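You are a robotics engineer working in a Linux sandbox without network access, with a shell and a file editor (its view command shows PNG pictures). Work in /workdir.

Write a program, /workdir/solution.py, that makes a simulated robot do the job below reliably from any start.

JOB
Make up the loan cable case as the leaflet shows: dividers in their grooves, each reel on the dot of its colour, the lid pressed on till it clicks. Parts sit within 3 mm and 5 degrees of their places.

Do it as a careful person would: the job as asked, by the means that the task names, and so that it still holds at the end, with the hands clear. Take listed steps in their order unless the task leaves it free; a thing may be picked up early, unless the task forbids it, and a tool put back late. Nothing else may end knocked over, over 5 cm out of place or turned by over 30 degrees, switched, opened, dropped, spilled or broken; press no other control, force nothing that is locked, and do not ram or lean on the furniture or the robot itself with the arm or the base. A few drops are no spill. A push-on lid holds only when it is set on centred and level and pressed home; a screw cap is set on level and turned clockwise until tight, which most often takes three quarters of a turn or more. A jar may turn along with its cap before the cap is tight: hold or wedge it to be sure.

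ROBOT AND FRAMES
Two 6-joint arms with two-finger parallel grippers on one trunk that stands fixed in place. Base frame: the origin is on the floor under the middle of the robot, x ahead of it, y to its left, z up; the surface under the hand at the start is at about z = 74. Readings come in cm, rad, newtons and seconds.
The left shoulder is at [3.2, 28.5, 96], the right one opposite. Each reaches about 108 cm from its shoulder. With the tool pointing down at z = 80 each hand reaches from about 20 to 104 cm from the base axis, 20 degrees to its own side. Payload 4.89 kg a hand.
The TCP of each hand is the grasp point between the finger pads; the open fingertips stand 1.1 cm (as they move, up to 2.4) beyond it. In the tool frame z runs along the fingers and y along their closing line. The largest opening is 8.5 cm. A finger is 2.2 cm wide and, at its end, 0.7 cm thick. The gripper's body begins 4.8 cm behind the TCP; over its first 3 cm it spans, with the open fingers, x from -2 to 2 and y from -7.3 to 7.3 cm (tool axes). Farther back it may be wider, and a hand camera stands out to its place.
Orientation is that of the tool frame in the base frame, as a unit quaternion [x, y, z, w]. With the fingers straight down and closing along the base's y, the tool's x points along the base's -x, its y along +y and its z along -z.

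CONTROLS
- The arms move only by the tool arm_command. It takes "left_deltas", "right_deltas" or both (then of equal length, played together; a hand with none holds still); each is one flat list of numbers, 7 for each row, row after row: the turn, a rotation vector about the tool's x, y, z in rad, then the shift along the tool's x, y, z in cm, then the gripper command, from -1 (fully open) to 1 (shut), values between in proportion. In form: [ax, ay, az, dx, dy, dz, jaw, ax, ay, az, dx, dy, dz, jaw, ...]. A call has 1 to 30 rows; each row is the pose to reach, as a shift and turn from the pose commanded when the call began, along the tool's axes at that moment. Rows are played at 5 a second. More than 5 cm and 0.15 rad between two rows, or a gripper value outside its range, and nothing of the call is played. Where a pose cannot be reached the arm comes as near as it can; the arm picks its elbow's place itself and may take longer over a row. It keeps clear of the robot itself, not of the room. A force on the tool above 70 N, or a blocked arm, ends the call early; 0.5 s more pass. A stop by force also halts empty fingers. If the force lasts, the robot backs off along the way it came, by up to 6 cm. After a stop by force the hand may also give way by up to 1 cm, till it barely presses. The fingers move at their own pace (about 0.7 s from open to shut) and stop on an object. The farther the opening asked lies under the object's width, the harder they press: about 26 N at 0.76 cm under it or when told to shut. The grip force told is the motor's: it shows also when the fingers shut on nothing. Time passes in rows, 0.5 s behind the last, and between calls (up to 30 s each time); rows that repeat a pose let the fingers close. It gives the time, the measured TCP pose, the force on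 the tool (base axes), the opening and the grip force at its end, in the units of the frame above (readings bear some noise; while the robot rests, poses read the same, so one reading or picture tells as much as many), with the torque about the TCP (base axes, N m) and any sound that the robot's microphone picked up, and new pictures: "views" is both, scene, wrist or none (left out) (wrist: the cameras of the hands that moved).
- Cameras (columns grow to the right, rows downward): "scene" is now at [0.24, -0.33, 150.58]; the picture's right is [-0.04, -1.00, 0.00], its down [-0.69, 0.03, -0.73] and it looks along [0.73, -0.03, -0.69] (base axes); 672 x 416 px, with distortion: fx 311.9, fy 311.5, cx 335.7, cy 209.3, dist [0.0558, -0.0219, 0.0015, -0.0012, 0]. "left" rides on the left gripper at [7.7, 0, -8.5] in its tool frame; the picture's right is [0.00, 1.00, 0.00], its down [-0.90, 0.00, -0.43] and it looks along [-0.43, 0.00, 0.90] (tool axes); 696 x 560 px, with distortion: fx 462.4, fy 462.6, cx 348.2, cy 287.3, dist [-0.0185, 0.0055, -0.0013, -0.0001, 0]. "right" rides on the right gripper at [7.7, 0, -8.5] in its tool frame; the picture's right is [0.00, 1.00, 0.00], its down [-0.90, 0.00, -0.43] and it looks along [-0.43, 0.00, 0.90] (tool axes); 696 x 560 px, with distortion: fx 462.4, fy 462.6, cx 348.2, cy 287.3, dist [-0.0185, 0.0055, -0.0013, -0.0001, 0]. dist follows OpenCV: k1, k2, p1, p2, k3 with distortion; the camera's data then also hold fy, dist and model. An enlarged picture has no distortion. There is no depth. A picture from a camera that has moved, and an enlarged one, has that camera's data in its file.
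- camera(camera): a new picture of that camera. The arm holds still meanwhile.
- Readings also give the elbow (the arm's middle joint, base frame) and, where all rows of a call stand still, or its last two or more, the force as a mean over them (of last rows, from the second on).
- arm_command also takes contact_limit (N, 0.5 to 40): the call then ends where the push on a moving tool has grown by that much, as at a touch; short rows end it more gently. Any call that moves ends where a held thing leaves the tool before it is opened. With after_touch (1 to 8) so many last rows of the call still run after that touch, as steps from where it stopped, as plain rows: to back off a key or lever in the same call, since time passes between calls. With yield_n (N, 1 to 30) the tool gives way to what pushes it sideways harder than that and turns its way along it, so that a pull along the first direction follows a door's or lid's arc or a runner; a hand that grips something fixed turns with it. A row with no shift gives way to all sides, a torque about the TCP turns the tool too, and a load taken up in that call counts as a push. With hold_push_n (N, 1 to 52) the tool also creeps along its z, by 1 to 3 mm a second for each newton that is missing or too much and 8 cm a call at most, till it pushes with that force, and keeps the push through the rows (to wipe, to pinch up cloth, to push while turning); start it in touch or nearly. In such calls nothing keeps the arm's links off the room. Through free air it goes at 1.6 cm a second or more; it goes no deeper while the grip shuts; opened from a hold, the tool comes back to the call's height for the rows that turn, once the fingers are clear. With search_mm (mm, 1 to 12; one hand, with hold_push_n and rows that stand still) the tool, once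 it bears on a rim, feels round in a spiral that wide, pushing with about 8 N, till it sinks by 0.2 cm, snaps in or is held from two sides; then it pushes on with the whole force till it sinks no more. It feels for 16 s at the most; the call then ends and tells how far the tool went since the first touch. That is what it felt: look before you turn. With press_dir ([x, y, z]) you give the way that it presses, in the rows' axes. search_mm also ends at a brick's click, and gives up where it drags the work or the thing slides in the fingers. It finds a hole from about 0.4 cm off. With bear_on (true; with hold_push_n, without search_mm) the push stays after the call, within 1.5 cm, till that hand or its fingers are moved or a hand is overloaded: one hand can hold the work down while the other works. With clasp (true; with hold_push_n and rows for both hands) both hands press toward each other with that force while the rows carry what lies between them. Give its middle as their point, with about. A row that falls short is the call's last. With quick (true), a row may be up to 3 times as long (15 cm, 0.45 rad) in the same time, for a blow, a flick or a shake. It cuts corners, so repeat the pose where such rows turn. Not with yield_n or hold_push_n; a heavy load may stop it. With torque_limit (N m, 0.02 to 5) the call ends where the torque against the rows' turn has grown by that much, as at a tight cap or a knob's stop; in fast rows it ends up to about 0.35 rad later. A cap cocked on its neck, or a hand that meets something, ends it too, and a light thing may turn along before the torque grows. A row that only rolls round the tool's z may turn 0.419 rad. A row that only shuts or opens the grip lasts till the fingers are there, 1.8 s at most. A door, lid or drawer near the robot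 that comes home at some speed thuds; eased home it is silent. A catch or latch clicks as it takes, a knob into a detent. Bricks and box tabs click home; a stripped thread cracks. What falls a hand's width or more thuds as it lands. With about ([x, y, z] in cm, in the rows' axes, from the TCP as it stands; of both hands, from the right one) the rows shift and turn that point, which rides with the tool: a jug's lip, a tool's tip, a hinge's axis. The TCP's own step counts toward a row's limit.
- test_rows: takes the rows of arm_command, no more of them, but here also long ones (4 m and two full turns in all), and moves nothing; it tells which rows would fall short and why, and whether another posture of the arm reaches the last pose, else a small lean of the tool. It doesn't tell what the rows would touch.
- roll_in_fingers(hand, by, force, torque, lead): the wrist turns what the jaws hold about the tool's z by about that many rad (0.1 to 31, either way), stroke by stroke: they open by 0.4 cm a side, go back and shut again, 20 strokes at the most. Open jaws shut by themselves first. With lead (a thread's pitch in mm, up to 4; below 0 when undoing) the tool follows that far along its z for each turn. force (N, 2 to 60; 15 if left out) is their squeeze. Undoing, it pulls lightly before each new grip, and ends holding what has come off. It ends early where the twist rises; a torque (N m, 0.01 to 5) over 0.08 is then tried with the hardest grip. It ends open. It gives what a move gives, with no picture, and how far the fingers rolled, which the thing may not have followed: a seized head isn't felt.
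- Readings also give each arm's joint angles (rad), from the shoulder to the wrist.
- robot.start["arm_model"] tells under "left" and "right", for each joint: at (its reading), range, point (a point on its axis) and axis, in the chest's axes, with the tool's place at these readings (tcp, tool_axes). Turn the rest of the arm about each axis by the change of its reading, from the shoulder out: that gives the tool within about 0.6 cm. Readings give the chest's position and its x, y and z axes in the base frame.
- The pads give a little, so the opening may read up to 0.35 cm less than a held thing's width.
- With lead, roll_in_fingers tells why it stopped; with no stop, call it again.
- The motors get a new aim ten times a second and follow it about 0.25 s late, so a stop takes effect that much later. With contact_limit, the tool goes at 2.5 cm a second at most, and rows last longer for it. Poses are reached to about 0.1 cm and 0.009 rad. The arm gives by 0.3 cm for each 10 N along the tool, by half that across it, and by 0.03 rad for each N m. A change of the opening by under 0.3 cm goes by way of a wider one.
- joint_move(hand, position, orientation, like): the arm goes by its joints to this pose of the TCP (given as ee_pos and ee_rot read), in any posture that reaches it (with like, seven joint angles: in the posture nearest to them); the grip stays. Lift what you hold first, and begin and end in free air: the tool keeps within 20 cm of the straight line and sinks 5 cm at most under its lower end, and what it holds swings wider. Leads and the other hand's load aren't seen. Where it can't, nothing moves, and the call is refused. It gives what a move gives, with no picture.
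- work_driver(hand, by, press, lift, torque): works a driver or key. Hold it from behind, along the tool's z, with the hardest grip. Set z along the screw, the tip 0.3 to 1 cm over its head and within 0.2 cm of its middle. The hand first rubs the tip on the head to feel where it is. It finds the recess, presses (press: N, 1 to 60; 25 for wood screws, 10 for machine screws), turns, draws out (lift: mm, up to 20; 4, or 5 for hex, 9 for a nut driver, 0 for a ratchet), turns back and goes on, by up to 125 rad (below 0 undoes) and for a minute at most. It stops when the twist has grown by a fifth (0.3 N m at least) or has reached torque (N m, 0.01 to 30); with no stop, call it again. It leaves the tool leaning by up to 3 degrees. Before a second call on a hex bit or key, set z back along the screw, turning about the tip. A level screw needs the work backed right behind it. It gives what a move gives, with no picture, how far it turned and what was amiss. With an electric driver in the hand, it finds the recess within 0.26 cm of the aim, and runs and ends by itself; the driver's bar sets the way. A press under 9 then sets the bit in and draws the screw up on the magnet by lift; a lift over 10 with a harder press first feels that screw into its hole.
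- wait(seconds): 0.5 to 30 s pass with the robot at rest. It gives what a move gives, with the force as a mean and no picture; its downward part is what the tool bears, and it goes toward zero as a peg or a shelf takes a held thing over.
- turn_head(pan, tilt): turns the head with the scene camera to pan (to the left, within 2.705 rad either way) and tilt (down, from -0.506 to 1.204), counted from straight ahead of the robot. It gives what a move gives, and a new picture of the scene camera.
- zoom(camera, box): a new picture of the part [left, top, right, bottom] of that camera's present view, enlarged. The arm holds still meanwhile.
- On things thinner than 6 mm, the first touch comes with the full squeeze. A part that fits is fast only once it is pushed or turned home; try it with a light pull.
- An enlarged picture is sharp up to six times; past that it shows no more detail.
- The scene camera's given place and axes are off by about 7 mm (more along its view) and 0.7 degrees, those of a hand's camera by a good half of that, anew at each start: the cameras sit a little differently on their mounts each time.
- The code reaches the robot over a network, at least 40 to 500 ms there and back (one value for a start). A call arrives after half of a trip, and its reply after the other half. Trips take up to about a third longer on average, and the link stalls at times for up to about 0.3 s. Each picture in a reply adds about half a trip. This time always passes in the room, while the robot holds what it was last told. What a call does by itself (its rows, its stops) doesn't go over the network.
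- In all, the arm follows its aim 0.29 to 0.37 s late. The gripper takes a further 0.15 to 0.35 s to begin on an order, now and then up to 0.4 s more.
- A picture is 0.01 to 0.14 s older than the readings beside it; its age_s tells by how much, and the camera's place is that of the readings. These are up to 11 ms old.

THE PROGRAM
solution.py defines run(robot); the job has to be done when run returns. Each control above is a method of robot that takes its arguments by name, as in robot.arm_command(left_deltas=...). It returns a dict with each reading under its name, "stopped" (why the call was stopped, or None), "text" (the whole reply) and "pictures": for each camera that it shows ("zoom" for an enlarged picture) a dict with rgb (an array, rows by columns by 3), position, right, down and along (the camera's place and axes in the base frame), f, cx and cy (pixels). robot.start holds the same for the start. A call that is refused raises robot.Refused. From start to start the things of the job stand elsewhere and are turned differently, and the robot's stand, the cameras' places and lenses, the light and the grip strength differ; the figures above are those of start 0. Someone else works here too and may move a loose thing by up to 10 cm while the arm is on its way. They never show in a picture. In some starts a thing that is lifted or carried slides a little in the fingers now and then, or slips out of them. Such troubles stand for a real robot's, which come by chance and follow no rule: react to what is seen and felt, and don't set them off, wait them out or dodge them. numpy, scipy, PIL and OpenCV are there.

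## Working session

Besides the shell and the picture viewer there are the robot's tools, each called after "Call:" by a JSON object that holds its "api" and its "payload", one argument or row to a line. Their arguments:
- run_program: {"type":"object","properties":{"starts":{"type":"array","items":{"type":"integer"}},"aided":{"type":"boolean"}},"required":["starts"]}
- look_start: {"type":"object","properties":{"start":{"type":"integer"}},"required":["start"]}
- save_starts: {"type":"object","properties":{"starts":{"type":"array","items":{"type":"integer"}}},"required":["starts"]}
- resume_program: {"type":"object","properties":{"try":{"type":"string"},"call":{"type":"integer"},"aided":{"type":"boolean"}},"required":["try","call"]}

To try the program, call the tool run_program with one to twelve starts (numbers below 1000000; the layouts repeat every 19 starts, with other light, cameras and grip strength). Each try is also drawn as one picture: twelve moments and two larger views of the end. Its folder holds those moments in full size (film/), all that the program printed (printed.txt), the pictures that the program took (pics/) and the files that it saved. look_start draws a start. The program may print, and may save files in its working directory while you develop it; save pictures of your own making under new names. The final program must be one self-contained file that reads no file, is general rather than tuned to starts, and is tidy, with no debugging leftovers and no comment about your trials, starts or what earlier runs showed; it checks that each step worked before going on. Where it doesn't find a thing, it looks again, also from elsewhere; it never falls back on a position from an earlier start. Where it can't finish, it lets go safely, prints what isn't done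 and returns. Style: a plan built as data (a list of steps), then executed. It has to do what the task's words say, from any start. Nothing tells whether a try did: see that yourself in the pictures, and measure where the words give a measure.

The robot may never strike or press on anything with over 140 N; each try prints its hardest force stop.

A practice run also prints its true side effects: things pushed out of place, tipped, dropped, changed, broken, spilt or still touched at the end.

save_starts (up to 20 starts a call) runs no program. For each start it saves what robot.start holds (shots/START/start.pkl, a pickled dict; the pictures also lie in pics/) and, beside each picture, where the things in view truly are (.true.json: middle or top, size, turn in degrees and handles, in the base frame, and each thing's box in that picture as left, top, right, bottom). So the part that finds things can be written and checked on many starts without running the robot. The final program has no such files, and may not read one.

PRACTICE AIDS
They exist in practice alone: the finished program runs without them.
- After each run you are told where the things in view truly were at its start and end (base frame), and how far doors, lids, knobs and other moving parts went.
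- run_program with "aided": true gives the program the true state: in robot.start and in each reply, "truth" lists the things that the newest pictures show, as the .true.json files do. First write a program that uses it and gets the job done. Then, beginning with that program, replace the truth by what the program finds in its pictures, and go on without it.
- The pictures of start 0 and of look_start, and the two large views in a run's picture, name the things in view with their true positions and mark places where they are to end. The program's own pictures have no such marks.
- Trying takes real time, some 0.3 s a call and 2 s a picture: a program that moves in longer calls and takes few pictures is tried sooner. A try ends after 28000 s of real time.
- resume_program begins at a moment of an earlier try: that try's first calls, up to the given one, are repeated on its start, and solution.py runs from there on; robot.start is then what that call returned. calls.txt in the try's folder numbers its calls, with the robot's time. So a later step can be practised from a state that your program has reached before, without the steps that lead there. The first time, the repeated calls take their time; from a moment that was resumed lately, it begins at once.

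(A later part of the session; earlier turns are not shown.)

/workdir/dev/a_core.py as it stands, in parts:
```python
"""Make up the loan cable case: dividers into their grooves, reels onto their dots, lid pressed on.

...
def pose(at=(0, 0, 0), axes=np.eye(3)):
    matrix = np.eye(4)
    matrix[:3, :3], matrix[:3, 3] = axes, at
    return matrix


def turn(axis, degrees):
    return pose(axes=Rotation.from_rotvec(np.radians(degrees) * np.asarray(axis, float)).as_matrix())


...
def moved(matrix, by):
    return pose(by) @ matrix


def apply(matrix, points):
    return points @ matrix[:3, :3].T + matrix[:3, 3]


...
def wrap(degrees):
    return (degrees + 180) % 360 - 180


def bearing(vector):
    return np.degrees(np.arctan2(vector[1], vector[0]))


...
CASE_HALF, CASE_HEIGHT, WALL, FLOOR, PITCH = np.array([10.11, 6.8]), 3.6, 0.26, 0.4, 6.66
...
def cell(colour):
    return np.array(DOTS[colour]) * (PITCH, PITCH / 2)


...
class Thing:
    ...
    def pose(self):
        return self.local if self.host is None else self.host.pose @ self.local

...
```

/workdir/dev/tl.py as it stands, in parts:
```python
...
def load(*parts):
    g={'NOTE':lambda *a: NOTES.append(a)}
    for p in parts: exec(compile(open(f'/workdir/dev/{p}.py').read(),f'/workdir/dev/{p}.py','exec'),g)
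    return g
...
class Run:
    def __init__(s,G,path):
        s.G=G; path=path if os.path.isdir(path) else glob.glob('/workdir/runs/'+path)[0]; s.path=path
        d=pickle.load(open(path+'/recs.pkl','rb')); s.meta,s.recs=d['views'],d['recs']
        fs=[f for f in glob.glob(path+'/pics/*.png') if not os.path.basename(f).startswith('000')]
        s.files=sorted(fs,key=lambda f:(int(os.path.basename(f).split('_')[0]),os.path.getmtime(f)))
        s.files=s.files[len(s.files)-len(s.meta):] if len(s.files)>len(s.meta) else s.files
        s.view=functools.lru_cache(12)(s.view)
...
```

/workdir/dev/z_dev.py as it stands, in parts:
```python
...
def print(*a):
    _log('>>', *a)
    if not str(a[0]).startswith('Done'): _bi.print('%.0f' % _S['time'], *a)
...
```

View /workdir/pics/d.png

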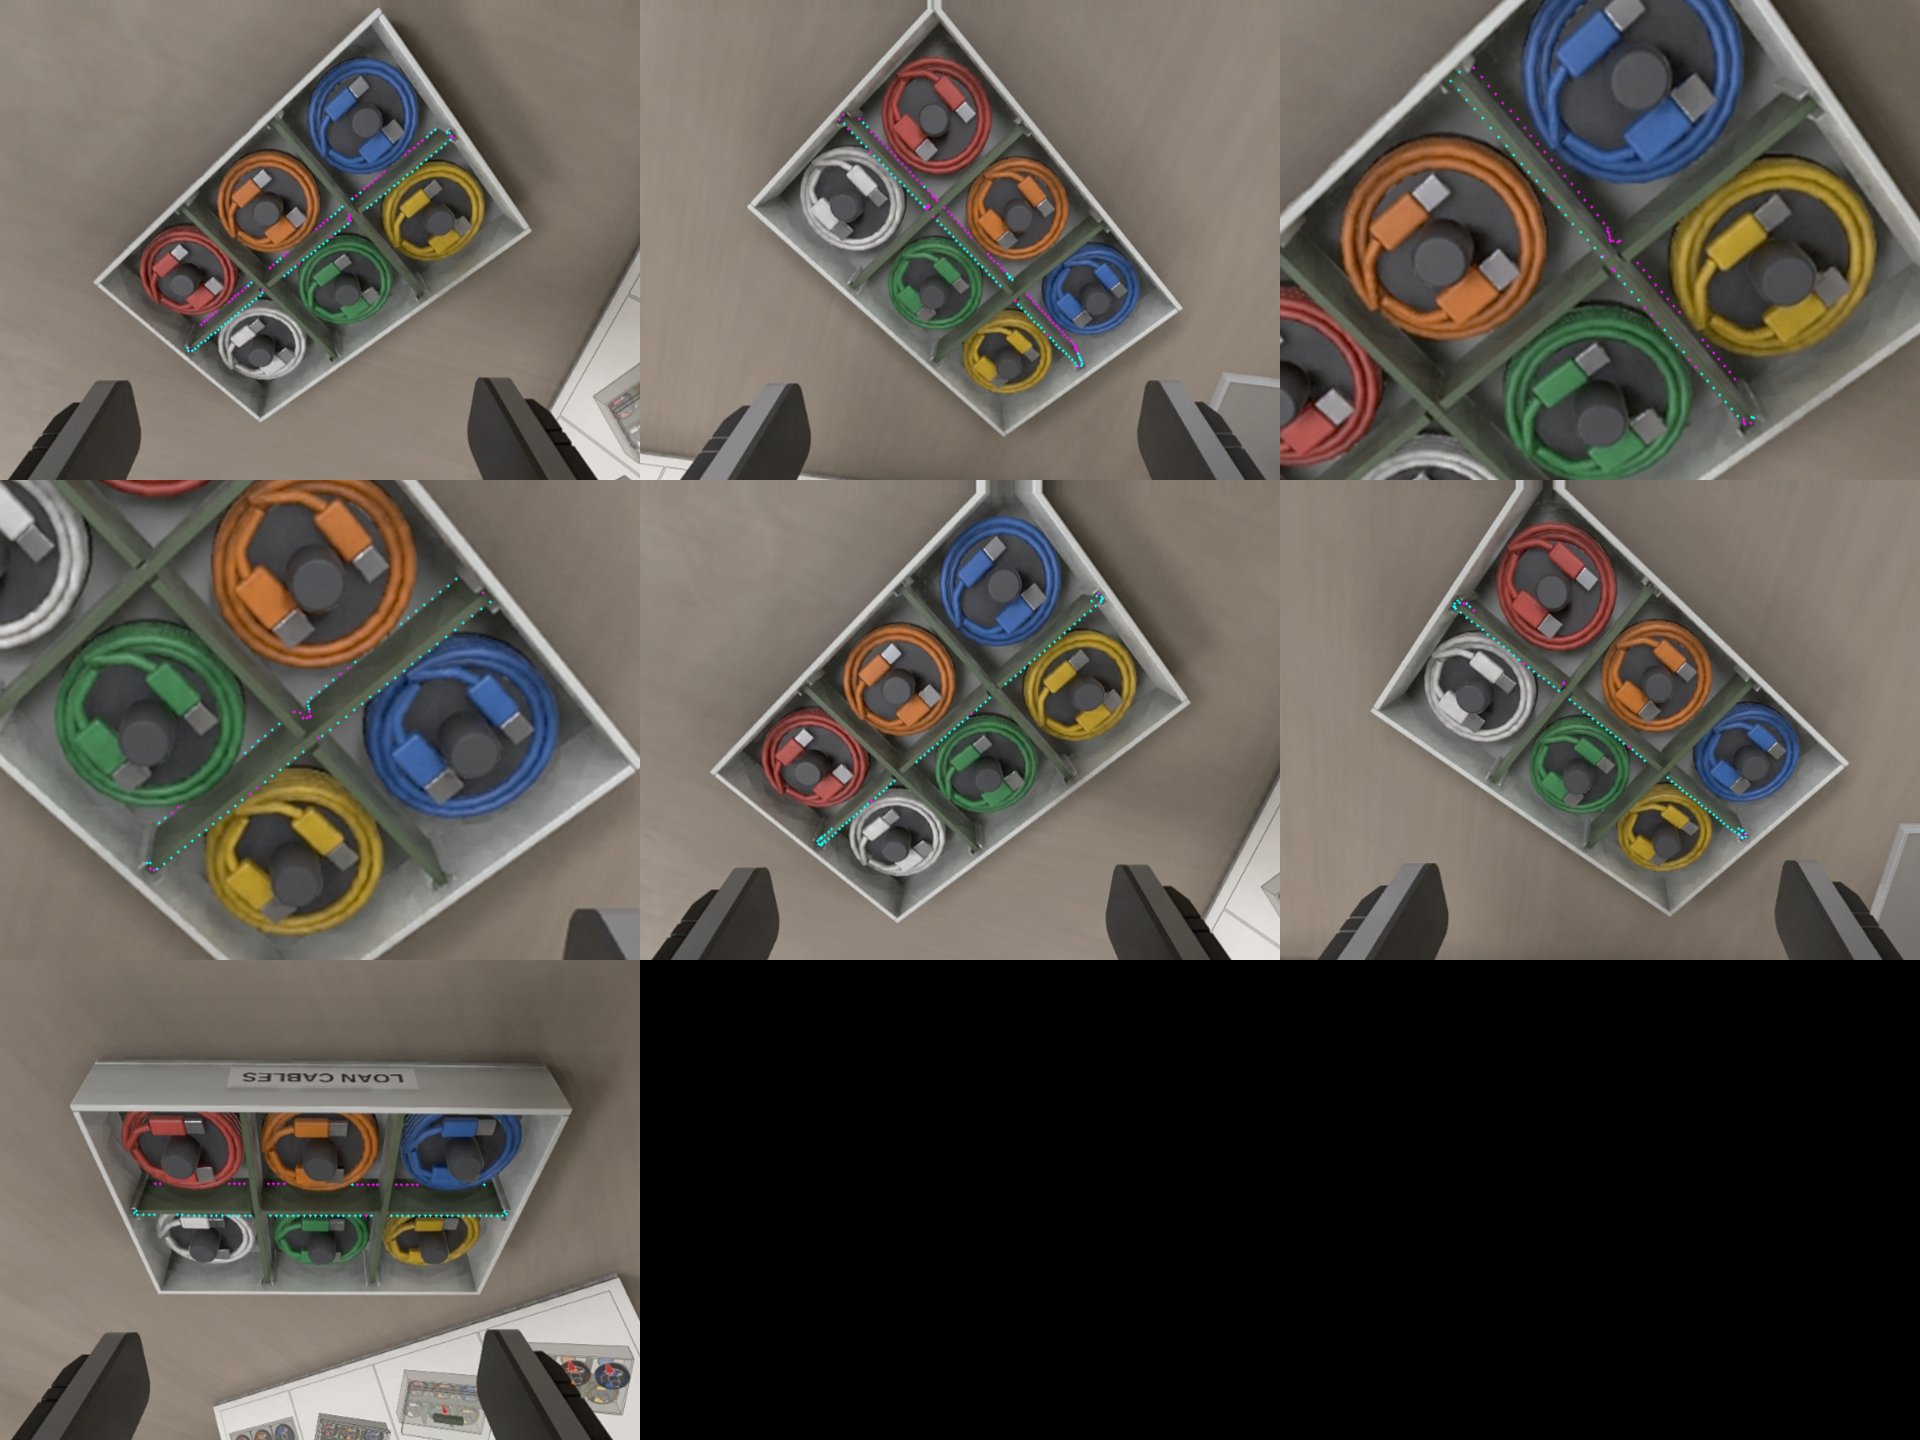

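```bash
cd /workdir/dev; cat > final_err.py <<'EOF'
# final_err.py RUNGLOB : last measured (and true) pose of each part relative to its seat
from tl import *
G=load('a_core'); globals().update(G)
for d in sorted(glob.glob('/workdir/runs/'+sys.argv[1])):
    D=pickle.load(open(d+'/recs.pkl','rb')); print('==',d.split('/')[-1]); hist={}
    for k,r in enumerate(D['recs']):
        n=r['members'][0]['name']
        if r['kind']!='measure' or not r['merit'] or 'reel' not in n: continue
        C=[o for o in r['others'] if o['name']=='case'][0]['pose']
        E=inv(C@pose((*cell(n.split()[0]),FLOOR)))@r['result'][0]; p=apply(E,np.array([0,0,1.3]))-(0,0,1.3)
        if norm(p)<1:
            s='(%.2f %.2f %.2f|%.1f)'%(*p,bearing(E[:,0]))
            T={t['name']:t for t in r['truth']}
            if T:
                c,t=T['loan cable case'],T[n.replace(' ',' cable ')]
                q=apply(inv(moved(turn(Z,c['yaw']),c['centre'])),np.array(t['centre']))[:2]-cell(n.split()[0]); s+=' true(%.2f %.2f|%.0f)'%(*q,wrap(t['yaw']-c['yaw']))
            hist.setdefault(n,[]).append(s)
    for n,h in hist.items(): print('  %-12s'%n,'  '.join(h[:3]))
EOF
python final_err.py '013_*'; awk '$1>366 && $1<470' ../runs/013_start4/out.txt | cut -c1-170 | grep -v 'w 8.[45]' | head -60
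```

```text
== 013_start0
  white reel   (-0.04 0.02 0.05|-0.2) true(-0.11 0.00|1)  (-0.05 0.02 -0.03|1.5) true(-0.01 0.03|1)
  green reel   (-0.10 -0.02 0.04|-0.3) true(-0.08 -0.08|0)  (-0.14 -0.01 -0.05|0.7) true(0.02 -0.05|0)
  yellow reel  (-0.08 -0.02 0.01|-0.1) true(-0.07 -0.06|-1)  (-0.08 -0.03 -0.03|0.3) true(0.03 -0.04|-1)
  red reel     (-0.06 0.04 -0.05|-0.8) true(-0.03 0.04|0)  (-0.09 0.03 -0.05|-0.3) true(-0.13 0.02|0)
  orange reel  (0.02 -0.03 0.13|0.6) true(0.08 0.08|0)  (-0.03 0.03 -0.06|0.0) true(0.08 0.08|0)
  blue reel    (0.03 -0.02 0.06|0.2) true(0.11 -0.00|-1)  (-0.02 -0.04 -0.05|0.5) true(0.11 -0.00|-1)
== 013_start12
  white reel   (0.07 -0.12 0.09|-2.2) true(0.01 -0.09|-2)  (0.06 -0.15 0.10|-1.9) true(0.01 -0.09|-2)  (0.07 -0.14 0.05|-1.8) true(0.01 -0.09|-2)
  green reel   (-0.11 0.07 0.07|-2.3) true(-0.14 0.02|-2)  (-0.11 0.05 0.10|-1.5) true(-0.14 0.02|-2)  (-0.12 0.06 0.07|-1.3) true(-0.14 0.02|-2)
  yellow reel  (0.06 0.00 0.04|2.1) true(0.03 -0.03|2)  (0.05 -0.01 0.06|2.9) true(0.03 -0.03|2)  (0.03 0.00 0.01|2.8) true(0.03 -0.03|2)
  red reel     (-0.04 -0.00 0.12|-0.9) true(-0.03 0.03|0)  (-0.05 0.04 0.07|-0.9) true(-0.03 0.03|0)  (-0.05 0.03 0.03|-0.8) true(-0.03 0.03|0)
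  orange reel  (0.06 0.12 0.03|0.2) true(0.05 0.15|0)  (0.07 0.11 0.04|-0.5) true(0.05 0.15|0)  (0.06 0.12 -0.05|-0.5) true(0.05 0.15|0)
  blue reel    (-0.07 0.01 0.10|2.3) true(-0.05 -0.04|1)  (-0.09 0.01 0.08|1.4) true(-0.05 -0.04|1)  (-0.11 0.02 -0.02|1.4) true(-0.05 -0.04|1)
== 013_start4
  white reel   (0.00 0.01 0.04|-1.7) true(-0.05 0.08|0)  (-0.01 -0.01 0.07|-0.8) true(0.05 0.06|0)
  green reel   (0.21 -0.25 0.11|1.5) true(0.30 -0.14|3)  (0.20 -0.22 0.07|2.4) true(0.30 -0.14|3)  (0.22 -0.19 0.10|2.3) true(0.30 -0.14|3)
  yellow reel  (-0.00 -0.03 0.10|0.4) true(0.01 0.05|0)  (-0.05 -0.02 0.03|1.0) true(0.01 0.05|0)
  red reel     (0.08 0.05 0.04|-4.3) true(0.12 0.13|-4)  (0.05 0.03 0.14|-4.6) true(0.12 0.13|-4)  (0.07 0.03 0.09|-3.5) true(0.12 0.13|-4)
  orange reel  (-0.06 -0.11 0.11|0.3) true(-0.02 -0.01|-1)  (-0.09 -0.09 0.04|-0.9) true(-0.02 -0.01|-1)
  blue reel    (-0.02 -0.07 0.02|0.2) true(0.06 0.02|-1)  (-0.02 -0.06 -0.02|-0.5) true(0.06 0.02|-1)
== 013_start9
  white reel   (-0.13 -0.03 0.04|-0.5) true(-0.20 0.06|1)  (-0.14 -0.02 -0.05|0.7) true(-0.20 0.06|1)
  green reel   (-0.04 0.06 0.05|-1.5) true(-0.04 0.07|-1)  (-0.07 0.09 -0.07|-0.9) true(-0.04 0.07|-1)
  yellow reel  (-0.07 0.05 0.10|0.2) true(-0.18 0.09|0)  (-0.11 0.07 -0.03|0.8) true(-0.18 0.09|0)
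  red reel     (-0.04 0.07 0.02|-0.5) true(-0.11 0.22|0)  (-0.04 0.08 -0.08|-0.6) true(-0.11 0.22|0)
  orange reel  (0.05 0.14 0.10|-0.8) true(0.05 0.23|-1)  (-0.02 0.18 -0.12|-1.1) true(0.05 0.23|-1)
  blue reel    (-0.08 0.03 0.08|1.9) true(-0.10 0.05|1)  (-0.13 0.03 -0.01|1.8) true(-0.10 0.05|1)
 367.7     play#206 r 11  [82.79 -6.38 82.99] yaw -8 [-0.  0.] e [-1.17 -9.47 -0.14] 13.5 w 0.0 F [-0.1, 0.8, 0.0] stopped in row 8 (right hand): the held thing left the 
 367.7 >> Trying again: the right arm stopped short: stopped in row 8 (right hand): the held thing left the tool; the commanded pose is now the measured one.
 370.8     play#208 r 3  [82.8  -6.56 83.02] yaw -8 [0. 0.] e [ 0.01 -0.18  0.03] 0.2 w 2.86 F [1.6, 0.4, 0.3]  
 372.1     play#209 r 3  [82.77 -6.58 86.93] yaw -8 [0. 0.] e [-0.03 -0.19 -0.06] 0.2 w 2.86 F [-0.2, 0.6, -1.0]  
 383.1   measure#125 green reel sup 0.77 n 244 share 0.89 bal 22.1 [82.19 -9.32 77.1 ] err [-0.01 -0.02 -0.  ] yaw -6.5 tilt 57.1/61
 383.1   measure#126 green reel sup 0.57 n 193 share 0.82 bal 20.8 [82.2  -9.3  77.13] err [ 0.   -0.    0.03] yaw 144.1 tilt 57.1/61
 383.1   measure#127 green reel sup 0.77 n 244 share 0.89 bal 22.1 [82.19 -9.31 77.1 ] err [-0.01 -0.01 -0.  ] yaw -6.7 tilt 57.2/61
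 383.1   measure#128 green reel sup 0.57 n 183 share 0.81 bal 20.8 [82.2  -9.31 77.13] err [-0.   -0.01  0.03] yaw 118.9 tilt 57.0/61
 383.1   measure#129 green reel sup 0.45 n 73 share 0.78 bal 13.2 [82.15 -7.86 76.3 ] err [-0.05  1.44 -0.8 ] yaw 81.9 tilt 99.2/61
 383.1   measure#130 green reel sup 0.36 n 62 share 0.77 bal 13.2 [82.14 -7.76 76.16] err [-0.06  1.54 -0.94] yaw 40.9 tilt 98.0/61
 383.1   SEARCH#131 green reel True [60, 61]
 383.1   LOCATE green reel True err [-0.01 -0.01 -0.  ] yaw -6.7 tilt 57.2/61
 383.1   pick green reel right (np.float64(-11.527855771492131), array([-0.95,  0.17,  0.  ])) [-0.06 -0.07  4.36] (1.6, 3.2, 1.0, False)
 389.1     play#216 r 14  [ 82.37 -15.46  81.37] yaw -11 [-54.   9.] e [ 0.04 -0.02  0.12] 0.3 w 3.14 F [-0.2, -1.3, 0.8]  
 390.3   measure#132 green reel sup 0.94 n 169 share 0.92 bal 13.4 [82.25 -9.28 77.18] err [0.05 0.02 0.08] yaw -6.4 tilt 57.3/61
 391.6     play#219 r 2  [ 82.5  -13.73  80.17] yaw -11 [-55.  10.] e [ 0.05  0.03 -0.03] 0.2 w 3.14 F [0.1, -1.0, -0.8]  
 393.9     play#220 r 8 {'contact_limit': 3} [ 82.5  -11.65  78.73] yaw -11 [-55.   9.] e [-0.    0.05 -0.05] 0.2 w 3.14 F [-0.2, -0.7, 0.5]  
 395.8     play#221 r 3  [ 82.5  -11.69  78.74] yaw -12 [-55.  10.] e [-0.    0.01 -0.04] 0.3 w 1.61 F [0.3, -0.4, 0.3]  
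 397.3     play#222 r 4  [ 82.46 -11.69  83.34] yaw -11 [-55.  10.] e [-0.04  0.01 -0.04] 0.2 w 1.61 F [-0.2, 0.6, -0.8]  
 400.8     play#223 r 14  [83.9   3.2  83.16] yaw -32 [-0. -8.] e [ 0.04  0.05 -0.07] 0.2 w 1.61 F [-0.1, -0.8, 0.2]  
 405.3   measure#133 green reel sup 0.95 n 231 share 0.91 bal 20.3 [83.99  3.15 80.36] err [-0.01  0.05  0.06] yaw -2.5 tilt 1.2/1
 405.3   measure#134 green reel sup 0.95 n 231 share 0.91 bal 20.3 [83.99  3.15 80.36] err [-0.01  0.05  0.06] yaw -2.5 tilt 1.3/1
 405.3   measure#135 green reel sup 0.95 n 231 share 0.91 bal 20.3 [83.99  3.15 80.36] err [-0.01  0.05  0.06] yaw -2.5 tilt 1.2/1
 405.3   measure#136 case sup 0.82 n 1062 share 0.84 bal 144.7 [80.65  2.72 75.8 ] err [0.05 0.02 0.  ] yaw -0.6 tilt 0.0/0
 408.4     play#228 r 8  [83.75  3.15 82.37] yaw -31 [-0. -9.] e [-0.05 -0.12  0.06] 0.4 w 1.61 F [-0.4, -0.3, 0.2]  
 408.4   settle [0.03 0.12 0.05] [0.24 0.21 0.16]
 410.9     play#229 r 9  [83.81  3.31 82.31] yaw -32 [ 0. -9.] e [-0.03 -0.06  0.05] 0.4 w 1.61 F [-0.1, 0.0, -0.8]  
 410.9   settle [-0.01 -0.04 -0.  ] [-0.06  0.05  0.07]
 414.2     play#230 r 12 {'contact_limit': 5} [83.83  3.33 78.7 ] yaw -32 [ 0. -9.] e [-0.01 -0.04  0.59] 0.4 w 1.61 F [-0.5, 0.4, 1.1] stopped in row 12 (right hand): th
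 414.2   STAGE green reel 0 [-0.05  0.04  0.04] [-0.01 -0.08  0.07]
 415.1     play#231 r 1  [83.83  3.33 78.69] yaw -32 [ 0. -9.] e [-0.01 -0.04  0.03] 0.4 w 1.61 F [0.0, -0.9, 2.0]  
 416.8     play#232 r 3  [83.8   3.33 78.62] yaw -32 [ 0. -9.] e [-0.04 -0.04 -0.04] 0.4 w 2.96 F [-0.7, -0.2, 0.6]  
 418.1     play#233 r 3  [83.25  3.6  82.58] yaw -32 [-0. -9.] e [-0.07 -0.12 -0.03] 0.5 w 2.96 F [-0.2, -0.1, 0.1]  
 419.3   measure#137 case sup 0.73 n 1091 share 0.82 bal 162.6 [80.64  2.72 75.8 ] err [0.04 0.02 0.  ] yaw -0.6 tilt 0.0/0
 419.3   measure#138 green reel sup 0.95 n 252 share 0.88 bal 21.5 [83.72  2.97 75.96] err [-0.08  0.07  0.16] yaw -2.1 tilt 1.2/0
 434.0   measure#139 case sup 0.89 n 2121 share 0.79 bal 182.9 [80.64  2.67 75.8 ] err [ 0.04 -0.03  0.  ] yaw -0.1 tilt 0.0/0
 434.0   LOCATE case True err [ 0.04 -0.03  0.  ] yaw -0.1 tilt 0.0/0
 434.0   measure#140 green reel sup 0.96 n 365 share 0.95 bal 28.9 [83.75  2.95 75.92] err [-0.05  0.05  0.12] yaw -0.7 tilt 2.7/0
 434.0   LOCATE green reel True err [-0.05  0.05  0.12] yaw -0.7 tilt 2.7/0
 434.0   pick green reel left (np.float64(-18.766504677582912), array([ 0.04,  0.02, -0.  ])) [-0.   -0.    4.23] (1.6, 3.2, 0.0, False)
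 437.4     play#244 l 8  [84.02  3.13 83.11] yaw -19 [2. 1.] e [ 0.02 -0.05 -0.09] 0.3 w 3.15 F [-0.3, -0.1, 0.4]  
 438.6   measure#141 green reel sup 0.99 n 165 share 0.93 bal 13.4 [83.78  2.94 75.95] err [-0.02  0.04  0.15] yaw -0.8 tilt 2.6/0
 440.0     play#247 l 2  [83.86  3.1  81.35] yaw -18 [2. 1.] e [-0.1   0.    0.12] 0.5 w 3.15 F [-0.5, -0.3, 0.2]  
 442.3     play#248 l 8 {'contact_limit': 3} [83.88  3.05 78.78] yaw -18 [2. 1.] e [0.01 0.03 0.04] 0.5 w 3.15 F [0.7, 0.7, 0.3]  
 444.1     play#249 l 3  [83.88  3.05 78.79] yaw -18 [2. 1.] e [0.01 0.03 0.05] 0.6 w 1.6 F [0.2, -0.6, 0.3]  
 445.6     play#250 l 4  [83.86  2.98 83.43] yaw -18 [2. 1.] e [-0.01 -0.04  0.09] 0.6 w 1.6 F [-0.6, -0.5, -1.1]  
 447.0     play#251 l 3  [83.9   3.11 83.29] yaw -21 [0. 0.] e [-0.02 -0.07  0.1 ] 0.4 w 1.6 F [0.5, -0.9, 0.1]  
 452.3   measure#142 green reel sup 0.87 n 229 share 0.94 bal 20.6 [83.93  3.13 80.3 ] err [ 0.03  0.03 -0.  ] yaw 0.2 tilt 1.0/2
 452.3   measure#143 green reel sup 0.87 n 230 share 0.94 bal 20.6 [83.93  3.13 80.3 ] err [ 0.03  0.03 -0.  ] yaw 0.2 tilt 1.0/2
 452.3   measure#144 green reel sup 0.87 n 229 share 0.94 bal 20.6 [83.93  3.13 80.3 ] err [ 0.03  0.03 -0.  ] yaw 0.2 tilt 1.0/2
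 452.3   measure#145 case sup 0.89 n 1331 share 0.84 bal 145.0 [80.65  2.67 75.8 ] err [ 0.05 -0.03  0.  ] yaw -0.4 tilt 0.0/0
 455.3     play#256 l 8  [83.91  3.22 82.49] yaw -21 [0. 1.] e [-0.04  0.09  0.01] 0.4 w 1.6 F [0.0, -0.2, -0.3]  
 455.3   settle [-0.07 -0.07  0.01] [ 0.13  0.36 -0.09]
 457.8     play#257 l 9  [83.97  3.12 82.44] yaw -21 [0. 1.] e [-0.02  0.07 -0.03] 0.6 w 1.6 F [0.1, 0.2, -0.3]  
 457.8   settle [ 0.02  0.   -0.04] [-0.01  0.27  0.02]
 461.1     play#258 l 12 {'contact_limit': 5} [84.    3.15 78.8 ] yaw -21 [0. 1.] e [0.01 0.1  0.43] 0.6 w 1.56 F [-0.5, -0.3, -0.9] stopped in row 12 (left hand): the fo
 461.1   STAGE green reel 0 [-0.    0.07 -0.03] [ 0.23 -0.14  0.02]
 462.0     play#259 l 1  [84.01  3.16 78.82] yaw -21 [0. 1.] e [ 0.02  0.11 -0.01] 0.6 w 1.56 F [-0.1, -0.5, -0.4]  
 463.7     play#260 l 3  [84.01  3.16 78.82] yaw -21 [0. 1.] e [ 0.02  0.11 -0.01] 0.6 w 2.96 F [1.1, -0.9, -0.3]  
 465.0     play#261 l 3  [84.04  3.14 82.8 ] yaw -21 [0. 1.] e [-0.05  0.1  -0.03] 0.6 w 2.96 F [0.0, -0.4, 0.1]  
```

```bash
cd /workdir/runs/013_start12; awk '$1>805 && $1<1020' out.txt | cut -c1-175 | grep -v 'measure#.*divider' | head -64; ls film
```

```text
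 805.2     play#414 l 16  [83.54 -4.11 83.35] yaw -136 [ 0. 31.] e [-0.14  0.16 -0.26] 0.3 w 0.26 F [0.1, -0.2, -0.4]  
 808.2     play#415 r 11  [53.58 -5.53 93.12] yaw 6 [  0. -53.] e [ 0.15  0.18 -0.21] 0.4 w 8.51 F [-1.3, -0.6, 0.1]  
 809.5 >> Trying again: the long divider cannot be made out in the fingers.
 813.2     play#420 l 1  [83.56 -4.09 83.42] yaw -136 [ 0. 31.] e [0.02 0.02 0.04] 0.0 w 0.26 F [-1.3, -0.4, 0.2]  
 817.4     play#421 l 17  [77.54 23.74 84.04] yaw -36 [ 6. 27.] e [-0.15 -0.03  0.03] 0.4 w 0.26 F [-0.3, 0.5, -0.1]  
 821.4     play#422 l 16  [72.23 49.94 83.55] yaw 59 [12. 24.] e [0.02 0.03 0.17] 0.3 w 0.26 F [0.3, 0.9, -0.1]  
 826.2     play#423 r 20  [84.39 -4.55 94.98] yaw 73 [-0.  1.] e [-0.09  0.1  -0.13] 0.3 w 8.51 F [-0.6, 0.0, 0.3]  
 831.6     play#426 r 16  [83.3  -2.27 95.3 ] yaw -19 [-0.  1.] e [-0.   -0.07  0.18] 0.1 w 8.51 F [0.3, 0.9, -0.2]  
 832.8   measure#250 case sup 0.82 n 3095 share 0.74 bal 226.5 [85.07 -2.85 75.8 ] err [-0.03  0.05  0.  ] yaw -0.0 tilt 0.0/0
 832.8   LOCATE case True err [-0.03  0.05  0.  ] yaw -0.0 tilt 0.0/0
 837.1     play#429 r 15  [84.27 -4.53 92.93] yaw 68 [ 0. -1.] e [-0.11  0.02  0.08] 0.1 w 8.51 F [-0.4, 0.0, -0.5]  
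 842.3     play#432 r 15  [84.23 -2.7  92.99] yaw -13 [-0.  2.] e [ 0.17 -0.08  0.07] 0.2 w 8.51 F [0.1, 0.3, -0.3]  
 843.5   measure#251 case sup 0.82 n 3070 share 0.74 bal 226.9 [85.04 -2.85 75.8 ] err [-0.06  0.05  0.  ] yaw -0.0 tilt 0.0/0
 843.5   measure#254 white reel sup 0.98 n 405 share 0.97 bal 30.7 [82.62 -9.84 75.91] err [-0.08 -0.04  0.11] yaw 0.2 tilt 2.2/0
 843.5   measure#255 green reel sup 0.89 n 370 share 0.94 bal 29.7 [87.53 -5.06 75.91] err [-0.07 -0.06  0.11] yaw 0.7 tilt 2.5/0
 843.5   measure#256 yellow reel sup 0.93 n 345 share 0.90 bal 27.1 [92.02 -0.32 75.89] err [ 0.02 -0.12  0.09] yaw 0.9 tilt 1.0/0
 843.5   measure#257 red reel sup 0.93 n 410 share 0.96 bal 31.3 [78.05 -5.26 75.96] err [-0.05  0.04  0.16] yaw -0.6 tilt 2.4/0
 843.5   measure#258 orange reel sup 0.93 n 386 share 0.89 bal 30.2 [82.67 -0.67 75.92] err [-0.03  0.03  0.12] yaw 0.6 tilt 1.1/0
 843.5   measure#259 blue reel sup 0.86 n 330 share 0.97 bal 28.3 [87.27  4.37 75.92] err [ 0.07 -0.03  0.12] yaw 0.6 tilt 1.3/0
 847.9     play#435 r 14  [ 57.86 -38.3   97.7 ] yaw 0 [-0. -0.] e [-0.14 -0.3  -0.3 ] 0.4 w 8.51 F [0.0, 0.1, 0.5]  
 852.1     play#436 l 17  [78.17 22.01 84.15] yaw -42 [ 6. 28.] e [0.03 0.07 0.17] 0.1 w 0.26 F [0.6, 0.0, -0.9]  
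 856.1     play#437 l 16  [83.61 -4.21 83.83] yaw -136 [-0. 32.] e [-0.07  0.11  0.22] 0.2 w 0.26 F [-0.9, 0.2, -0.6]  
 859.1     play#438 r 11  [53.39 -5.77 93.23] yaw 7 [  0. -53.] e [0.23 0.38 0.26] 0.6 w 8.51 F [0.3, 0.3, 1.3]  
 860.3 >> Trying again: the long divider cannot be made out in the fingers.
 863.9     play#443 l 1  [83.61 -4.24 83.83] yaw -136 [-0. 32.] e [ 0.   -0.03  0.  ] 0.2 w 0.26 F [0.2, 0.5, -0.6]  
 868.1     play#444 l 17  [77.87 23.58 83.66] yaw -36 [ 7. 28.] e [ 0.14 -0.14 -0.32] 0.4 w 0.26 F [-0.1, -0.5, 0.1]  
 872.1     play#445 l 16  [72.11 49.68 83.  ] yaw 58 [13. 24.] e [-0.1  -0.23 -0.38] 0.4 w 0.26 F [0.0, -0.7, 0.4]  
 875.7     play#446 l 14 {'contact_limit': 4} [72.29 49.93 78.74] yaw 59 [13. 24.] e [0.08 0.02 0.56] 0.5 w 0.31 F [0.4, 0.2, 1.0] stopped in row 14 (left hand): the force on 
 877.5     play#447 l 3  [72.22 49.92 78.74] yaw 59 [13. 24.] e [0.02 0.04 0.  ] 0.5 w 1.63 F [-0.8, 0.1, -0.7]  
 879.9     play#448 l 3  [72.12 49.75 81.6 ] yaw 58 [12. 25.] e [-0.21 -1.96 -0.69] 0.8 w 1.63 F [0.0, -0.5, 0.4] stopped in row 3 (left hand): the arm was blocked (forearm on
 879.9 >> Trying again: the left arm stopped short: stopped in row 3 (left hand): the arm was blocked (forearm on something outside); the commanded pose is now the measured on
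 885.6     play#450 l 15  [58.02 38.04 98.19] yaw -0 [0. 0.] e [0.02 0.04 0.19] 0.2 w 8.52 F [-0.7, 0.0, 1.0]  
 890.4     play#451 r 20  [84.38 -4.7  92.69] yaw 74 [ 0. -1.] e [-0.18 -0.17 -0.17] 0.2 w 8.51 F [-0.1, 0.4, -0.5]  
 895.8     play#454 r 16  [84.3  -2.43 93.09] yaw -17 [-0.  2.] e [0.14 0.15 0.17] 0.2 w 8.51 F [0.7, -0.3, 0.0]  
 897.0   measure#284 case sup 0.83 n 3081 share 0.74 bal 227.5 [85.06 -2.85 75.8 ] err [-0.04  0.05  0.  ] yaw -0.1 tilt 0.0/0
 897.0   measure#287 white reel sup 0.98 n 407 share 0.98 bal 30.5 [82.62 -9.84 75.82] err [-0.08 -0.04  0.02] yaw -0.0 tilt 1.5/0
 897.0   measure#288 green reel sup 0.90 n 373 share 0.95 bal 29.9 [87.56 -5.04 75.82] err [-0.04 -0.04  0.02] yaw 0.6 tilt 2.3/0
 897.0   measure#289 yellow reel sup 0.92 n 352 share 0.90 bal 27.5 [92.08 -0.3  75.81] err [ 0.08 -0.1   0.01] yaw 0.8 tilt 0.7/0
 897.0   measure#290 red reel sup 0.92 n 400 share 0.97 bal 31.7 [78.04 -5.22 75.9 ] err [-0.06  0.08  0.1 ] yaw -0.7 tilt 2.3/0
 897.0   measure#291 orange reel sup 0.92 n 389 share 0.92 bal 30.1 [82.69 -0.63 75.85] err [-0.01  0.07  0.05] yaw 0.4 tilt 0.8/0
 897.0   measure#292 blue reel sup 0.86 n 332 share 0.96 bal 28.4 [87.32  4.42 75.84] err [0.12 0.02 0.04] yaw 0.4 tilt 1.5/0
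 901.4     play#457 r 14  [ 57.99 -38.04  98.15] yaw -0 [0. 0.] e [-0.01 -0.04  0.15] 0.4 w 8.51 F [-0.4, 0.2, -0.3]  
 904.0     play#458 l 9  [71.47 48.74 92.05] yaw -43 [0. 2.] e [-0.08 -0.11 -0.13] 0.4 w 8.52 F [-0.2, -0.3, 0.2]  
 909.4     play#461 l 16  [71.93 47.82 92.17] yaw 48 [0. 2.] e [ 0.1   0.24 -0.03] 0.4 w 8.52 F [0.0, 0.3, 0.2]  
 914.2     play#464 l 13  [64.01 47.94 90.01] yaw 1 [  0. -25.] e [ 0.09 -0.08  0.02] 0.2 w 8.52 F [0.1, -0.4, 0.0]  
 915.4   SEARCH#303 long divider True [124, 125, 126]
 915.4   LOCATE long divider True err [ 0.05 -0.    0.07] yaw -0.1 tilt 6.3/5
 915.4   pick long divider left (np.float64(60.279208655755724), array([ 0.11,  0.21, -0.  ])) [1.25 0.   2.97] (0.3, 1.6, np.float64(5.049999999999998), False)
 922.2     play#467 l 17  [72.15 50.32 82.79] yaw 60 [ 6. 12.] e [-0.15 -0.06  0.08] 0.1 w 1.65 F [0.6, -0.8, -0.7]  
 924.8     play#470 l 2  [72.37 49.96 80.79] yaw 60 [ 6. 12.] e [0.06 0.02 0.03] 0.2 w 1.65 F [0.4, 0.2, -0.4]  
 927.2     play#471 l 8 {'contact_limit': 3} [72.33 49.33 78.28] yaw 60 [ 6. 12.] e [ 0.04 -0.03 -0.04] 0.2 w 1.65 F [-0.2, -0.1, -0.6]  
 929.2     play#472 l 3  [72.34 49.33 78.28] yaw 60 [ 6. 12.] e [ 0.05 -0.03 -0.04] 0.4 w 0.34 F [-0.7, -0.2, -0.1]  
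 930.8     play#473 l 4  [72.32 49.44 82.92] yaw 60 [ 6. 12.] e [ 0.03  0.08 -0.  ] 0.3 w 0.26 F [0.2, 0.7, 1.0]  
 934.8     play#474 l 16  [78.46 22.69 82.88] yaw -37 [ 3. 12.] e [ 0.22 -0.12 -0.14] 0.4 w 0.26 F [-0.8, 0.0, 0.6]  
 938.7     play#475 l 16  [84.21 -3.44 82.84] yaw -134 [ 0. 12.] e [ 0.02  0.3  -0.28] 0.5 w 0.26 F [0.4, -0.1, 0.0]  
 941.8     play#476 r 11  [ 59.19  -3.07 101.52] yaw 1 [ -0. -36.] e [ 0.17  0.08 -0.2 ] 0.4 w 8.51 F [-0.4, 0.2, 0.1]  
 943.0   measure#308 case sup 0.75 n 1542 share 0.56 bal 144.0 [85.07 -2.87 75.8 ] err [-0.03  0.03  0.  ] yaw 0.3 tilt 0.0/0
 946.2     play#480 l 8  [84.3  -3.88 82.4 ] yaw -134 [-0. 11.] e [ 0.02 -0.2   0.13] 0.4 w 0.26 F [0.4, 0.9, 0.0]  
 946.2   settle [ 0.1  -0.15  0.15] [ 0.31 -0.2  -0.04]
 948.7     play#481 l 9  [84.42 -3.65 82.27] yaw -134 [ 0. 11.] e [ 0.16 -0.15  0.11] 0.2 w 0.26 F [0.2, -0.1, -1.0]  
 948.7   settle [-0.12 -0.08 -0.03] [-0.18  0.09 -0.09]
 951.3     play#482 l 9  [84.19 -3.85 82.19] yaw -134 [ 0. 11.] e [ 0.06 -0.32  0.03] 0.2 w 0.26 F [-0.2, 0.3, -0.7]  
 951.3   settle [ 0.19 -0.05 -0.05] [-0.18  0.09 -0.09]
 952.7     play#483 l 3 {'contact_limit': 5} [84.23 -3.75 81.22] yaw -134 [ 0. 11.] e [ 0.1  -0.22  0.02] 0.3 w 0.26 F [-0.8, -0.1, 0.4]  
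00_0s.png
01_36s.png
02_73s.png
03_144s.png
04_212s.png
05_302s.png
06_424s.png
07_581s.png
08_781s.png
09_971s.png
10_1135s.png
11_1279s.png
```

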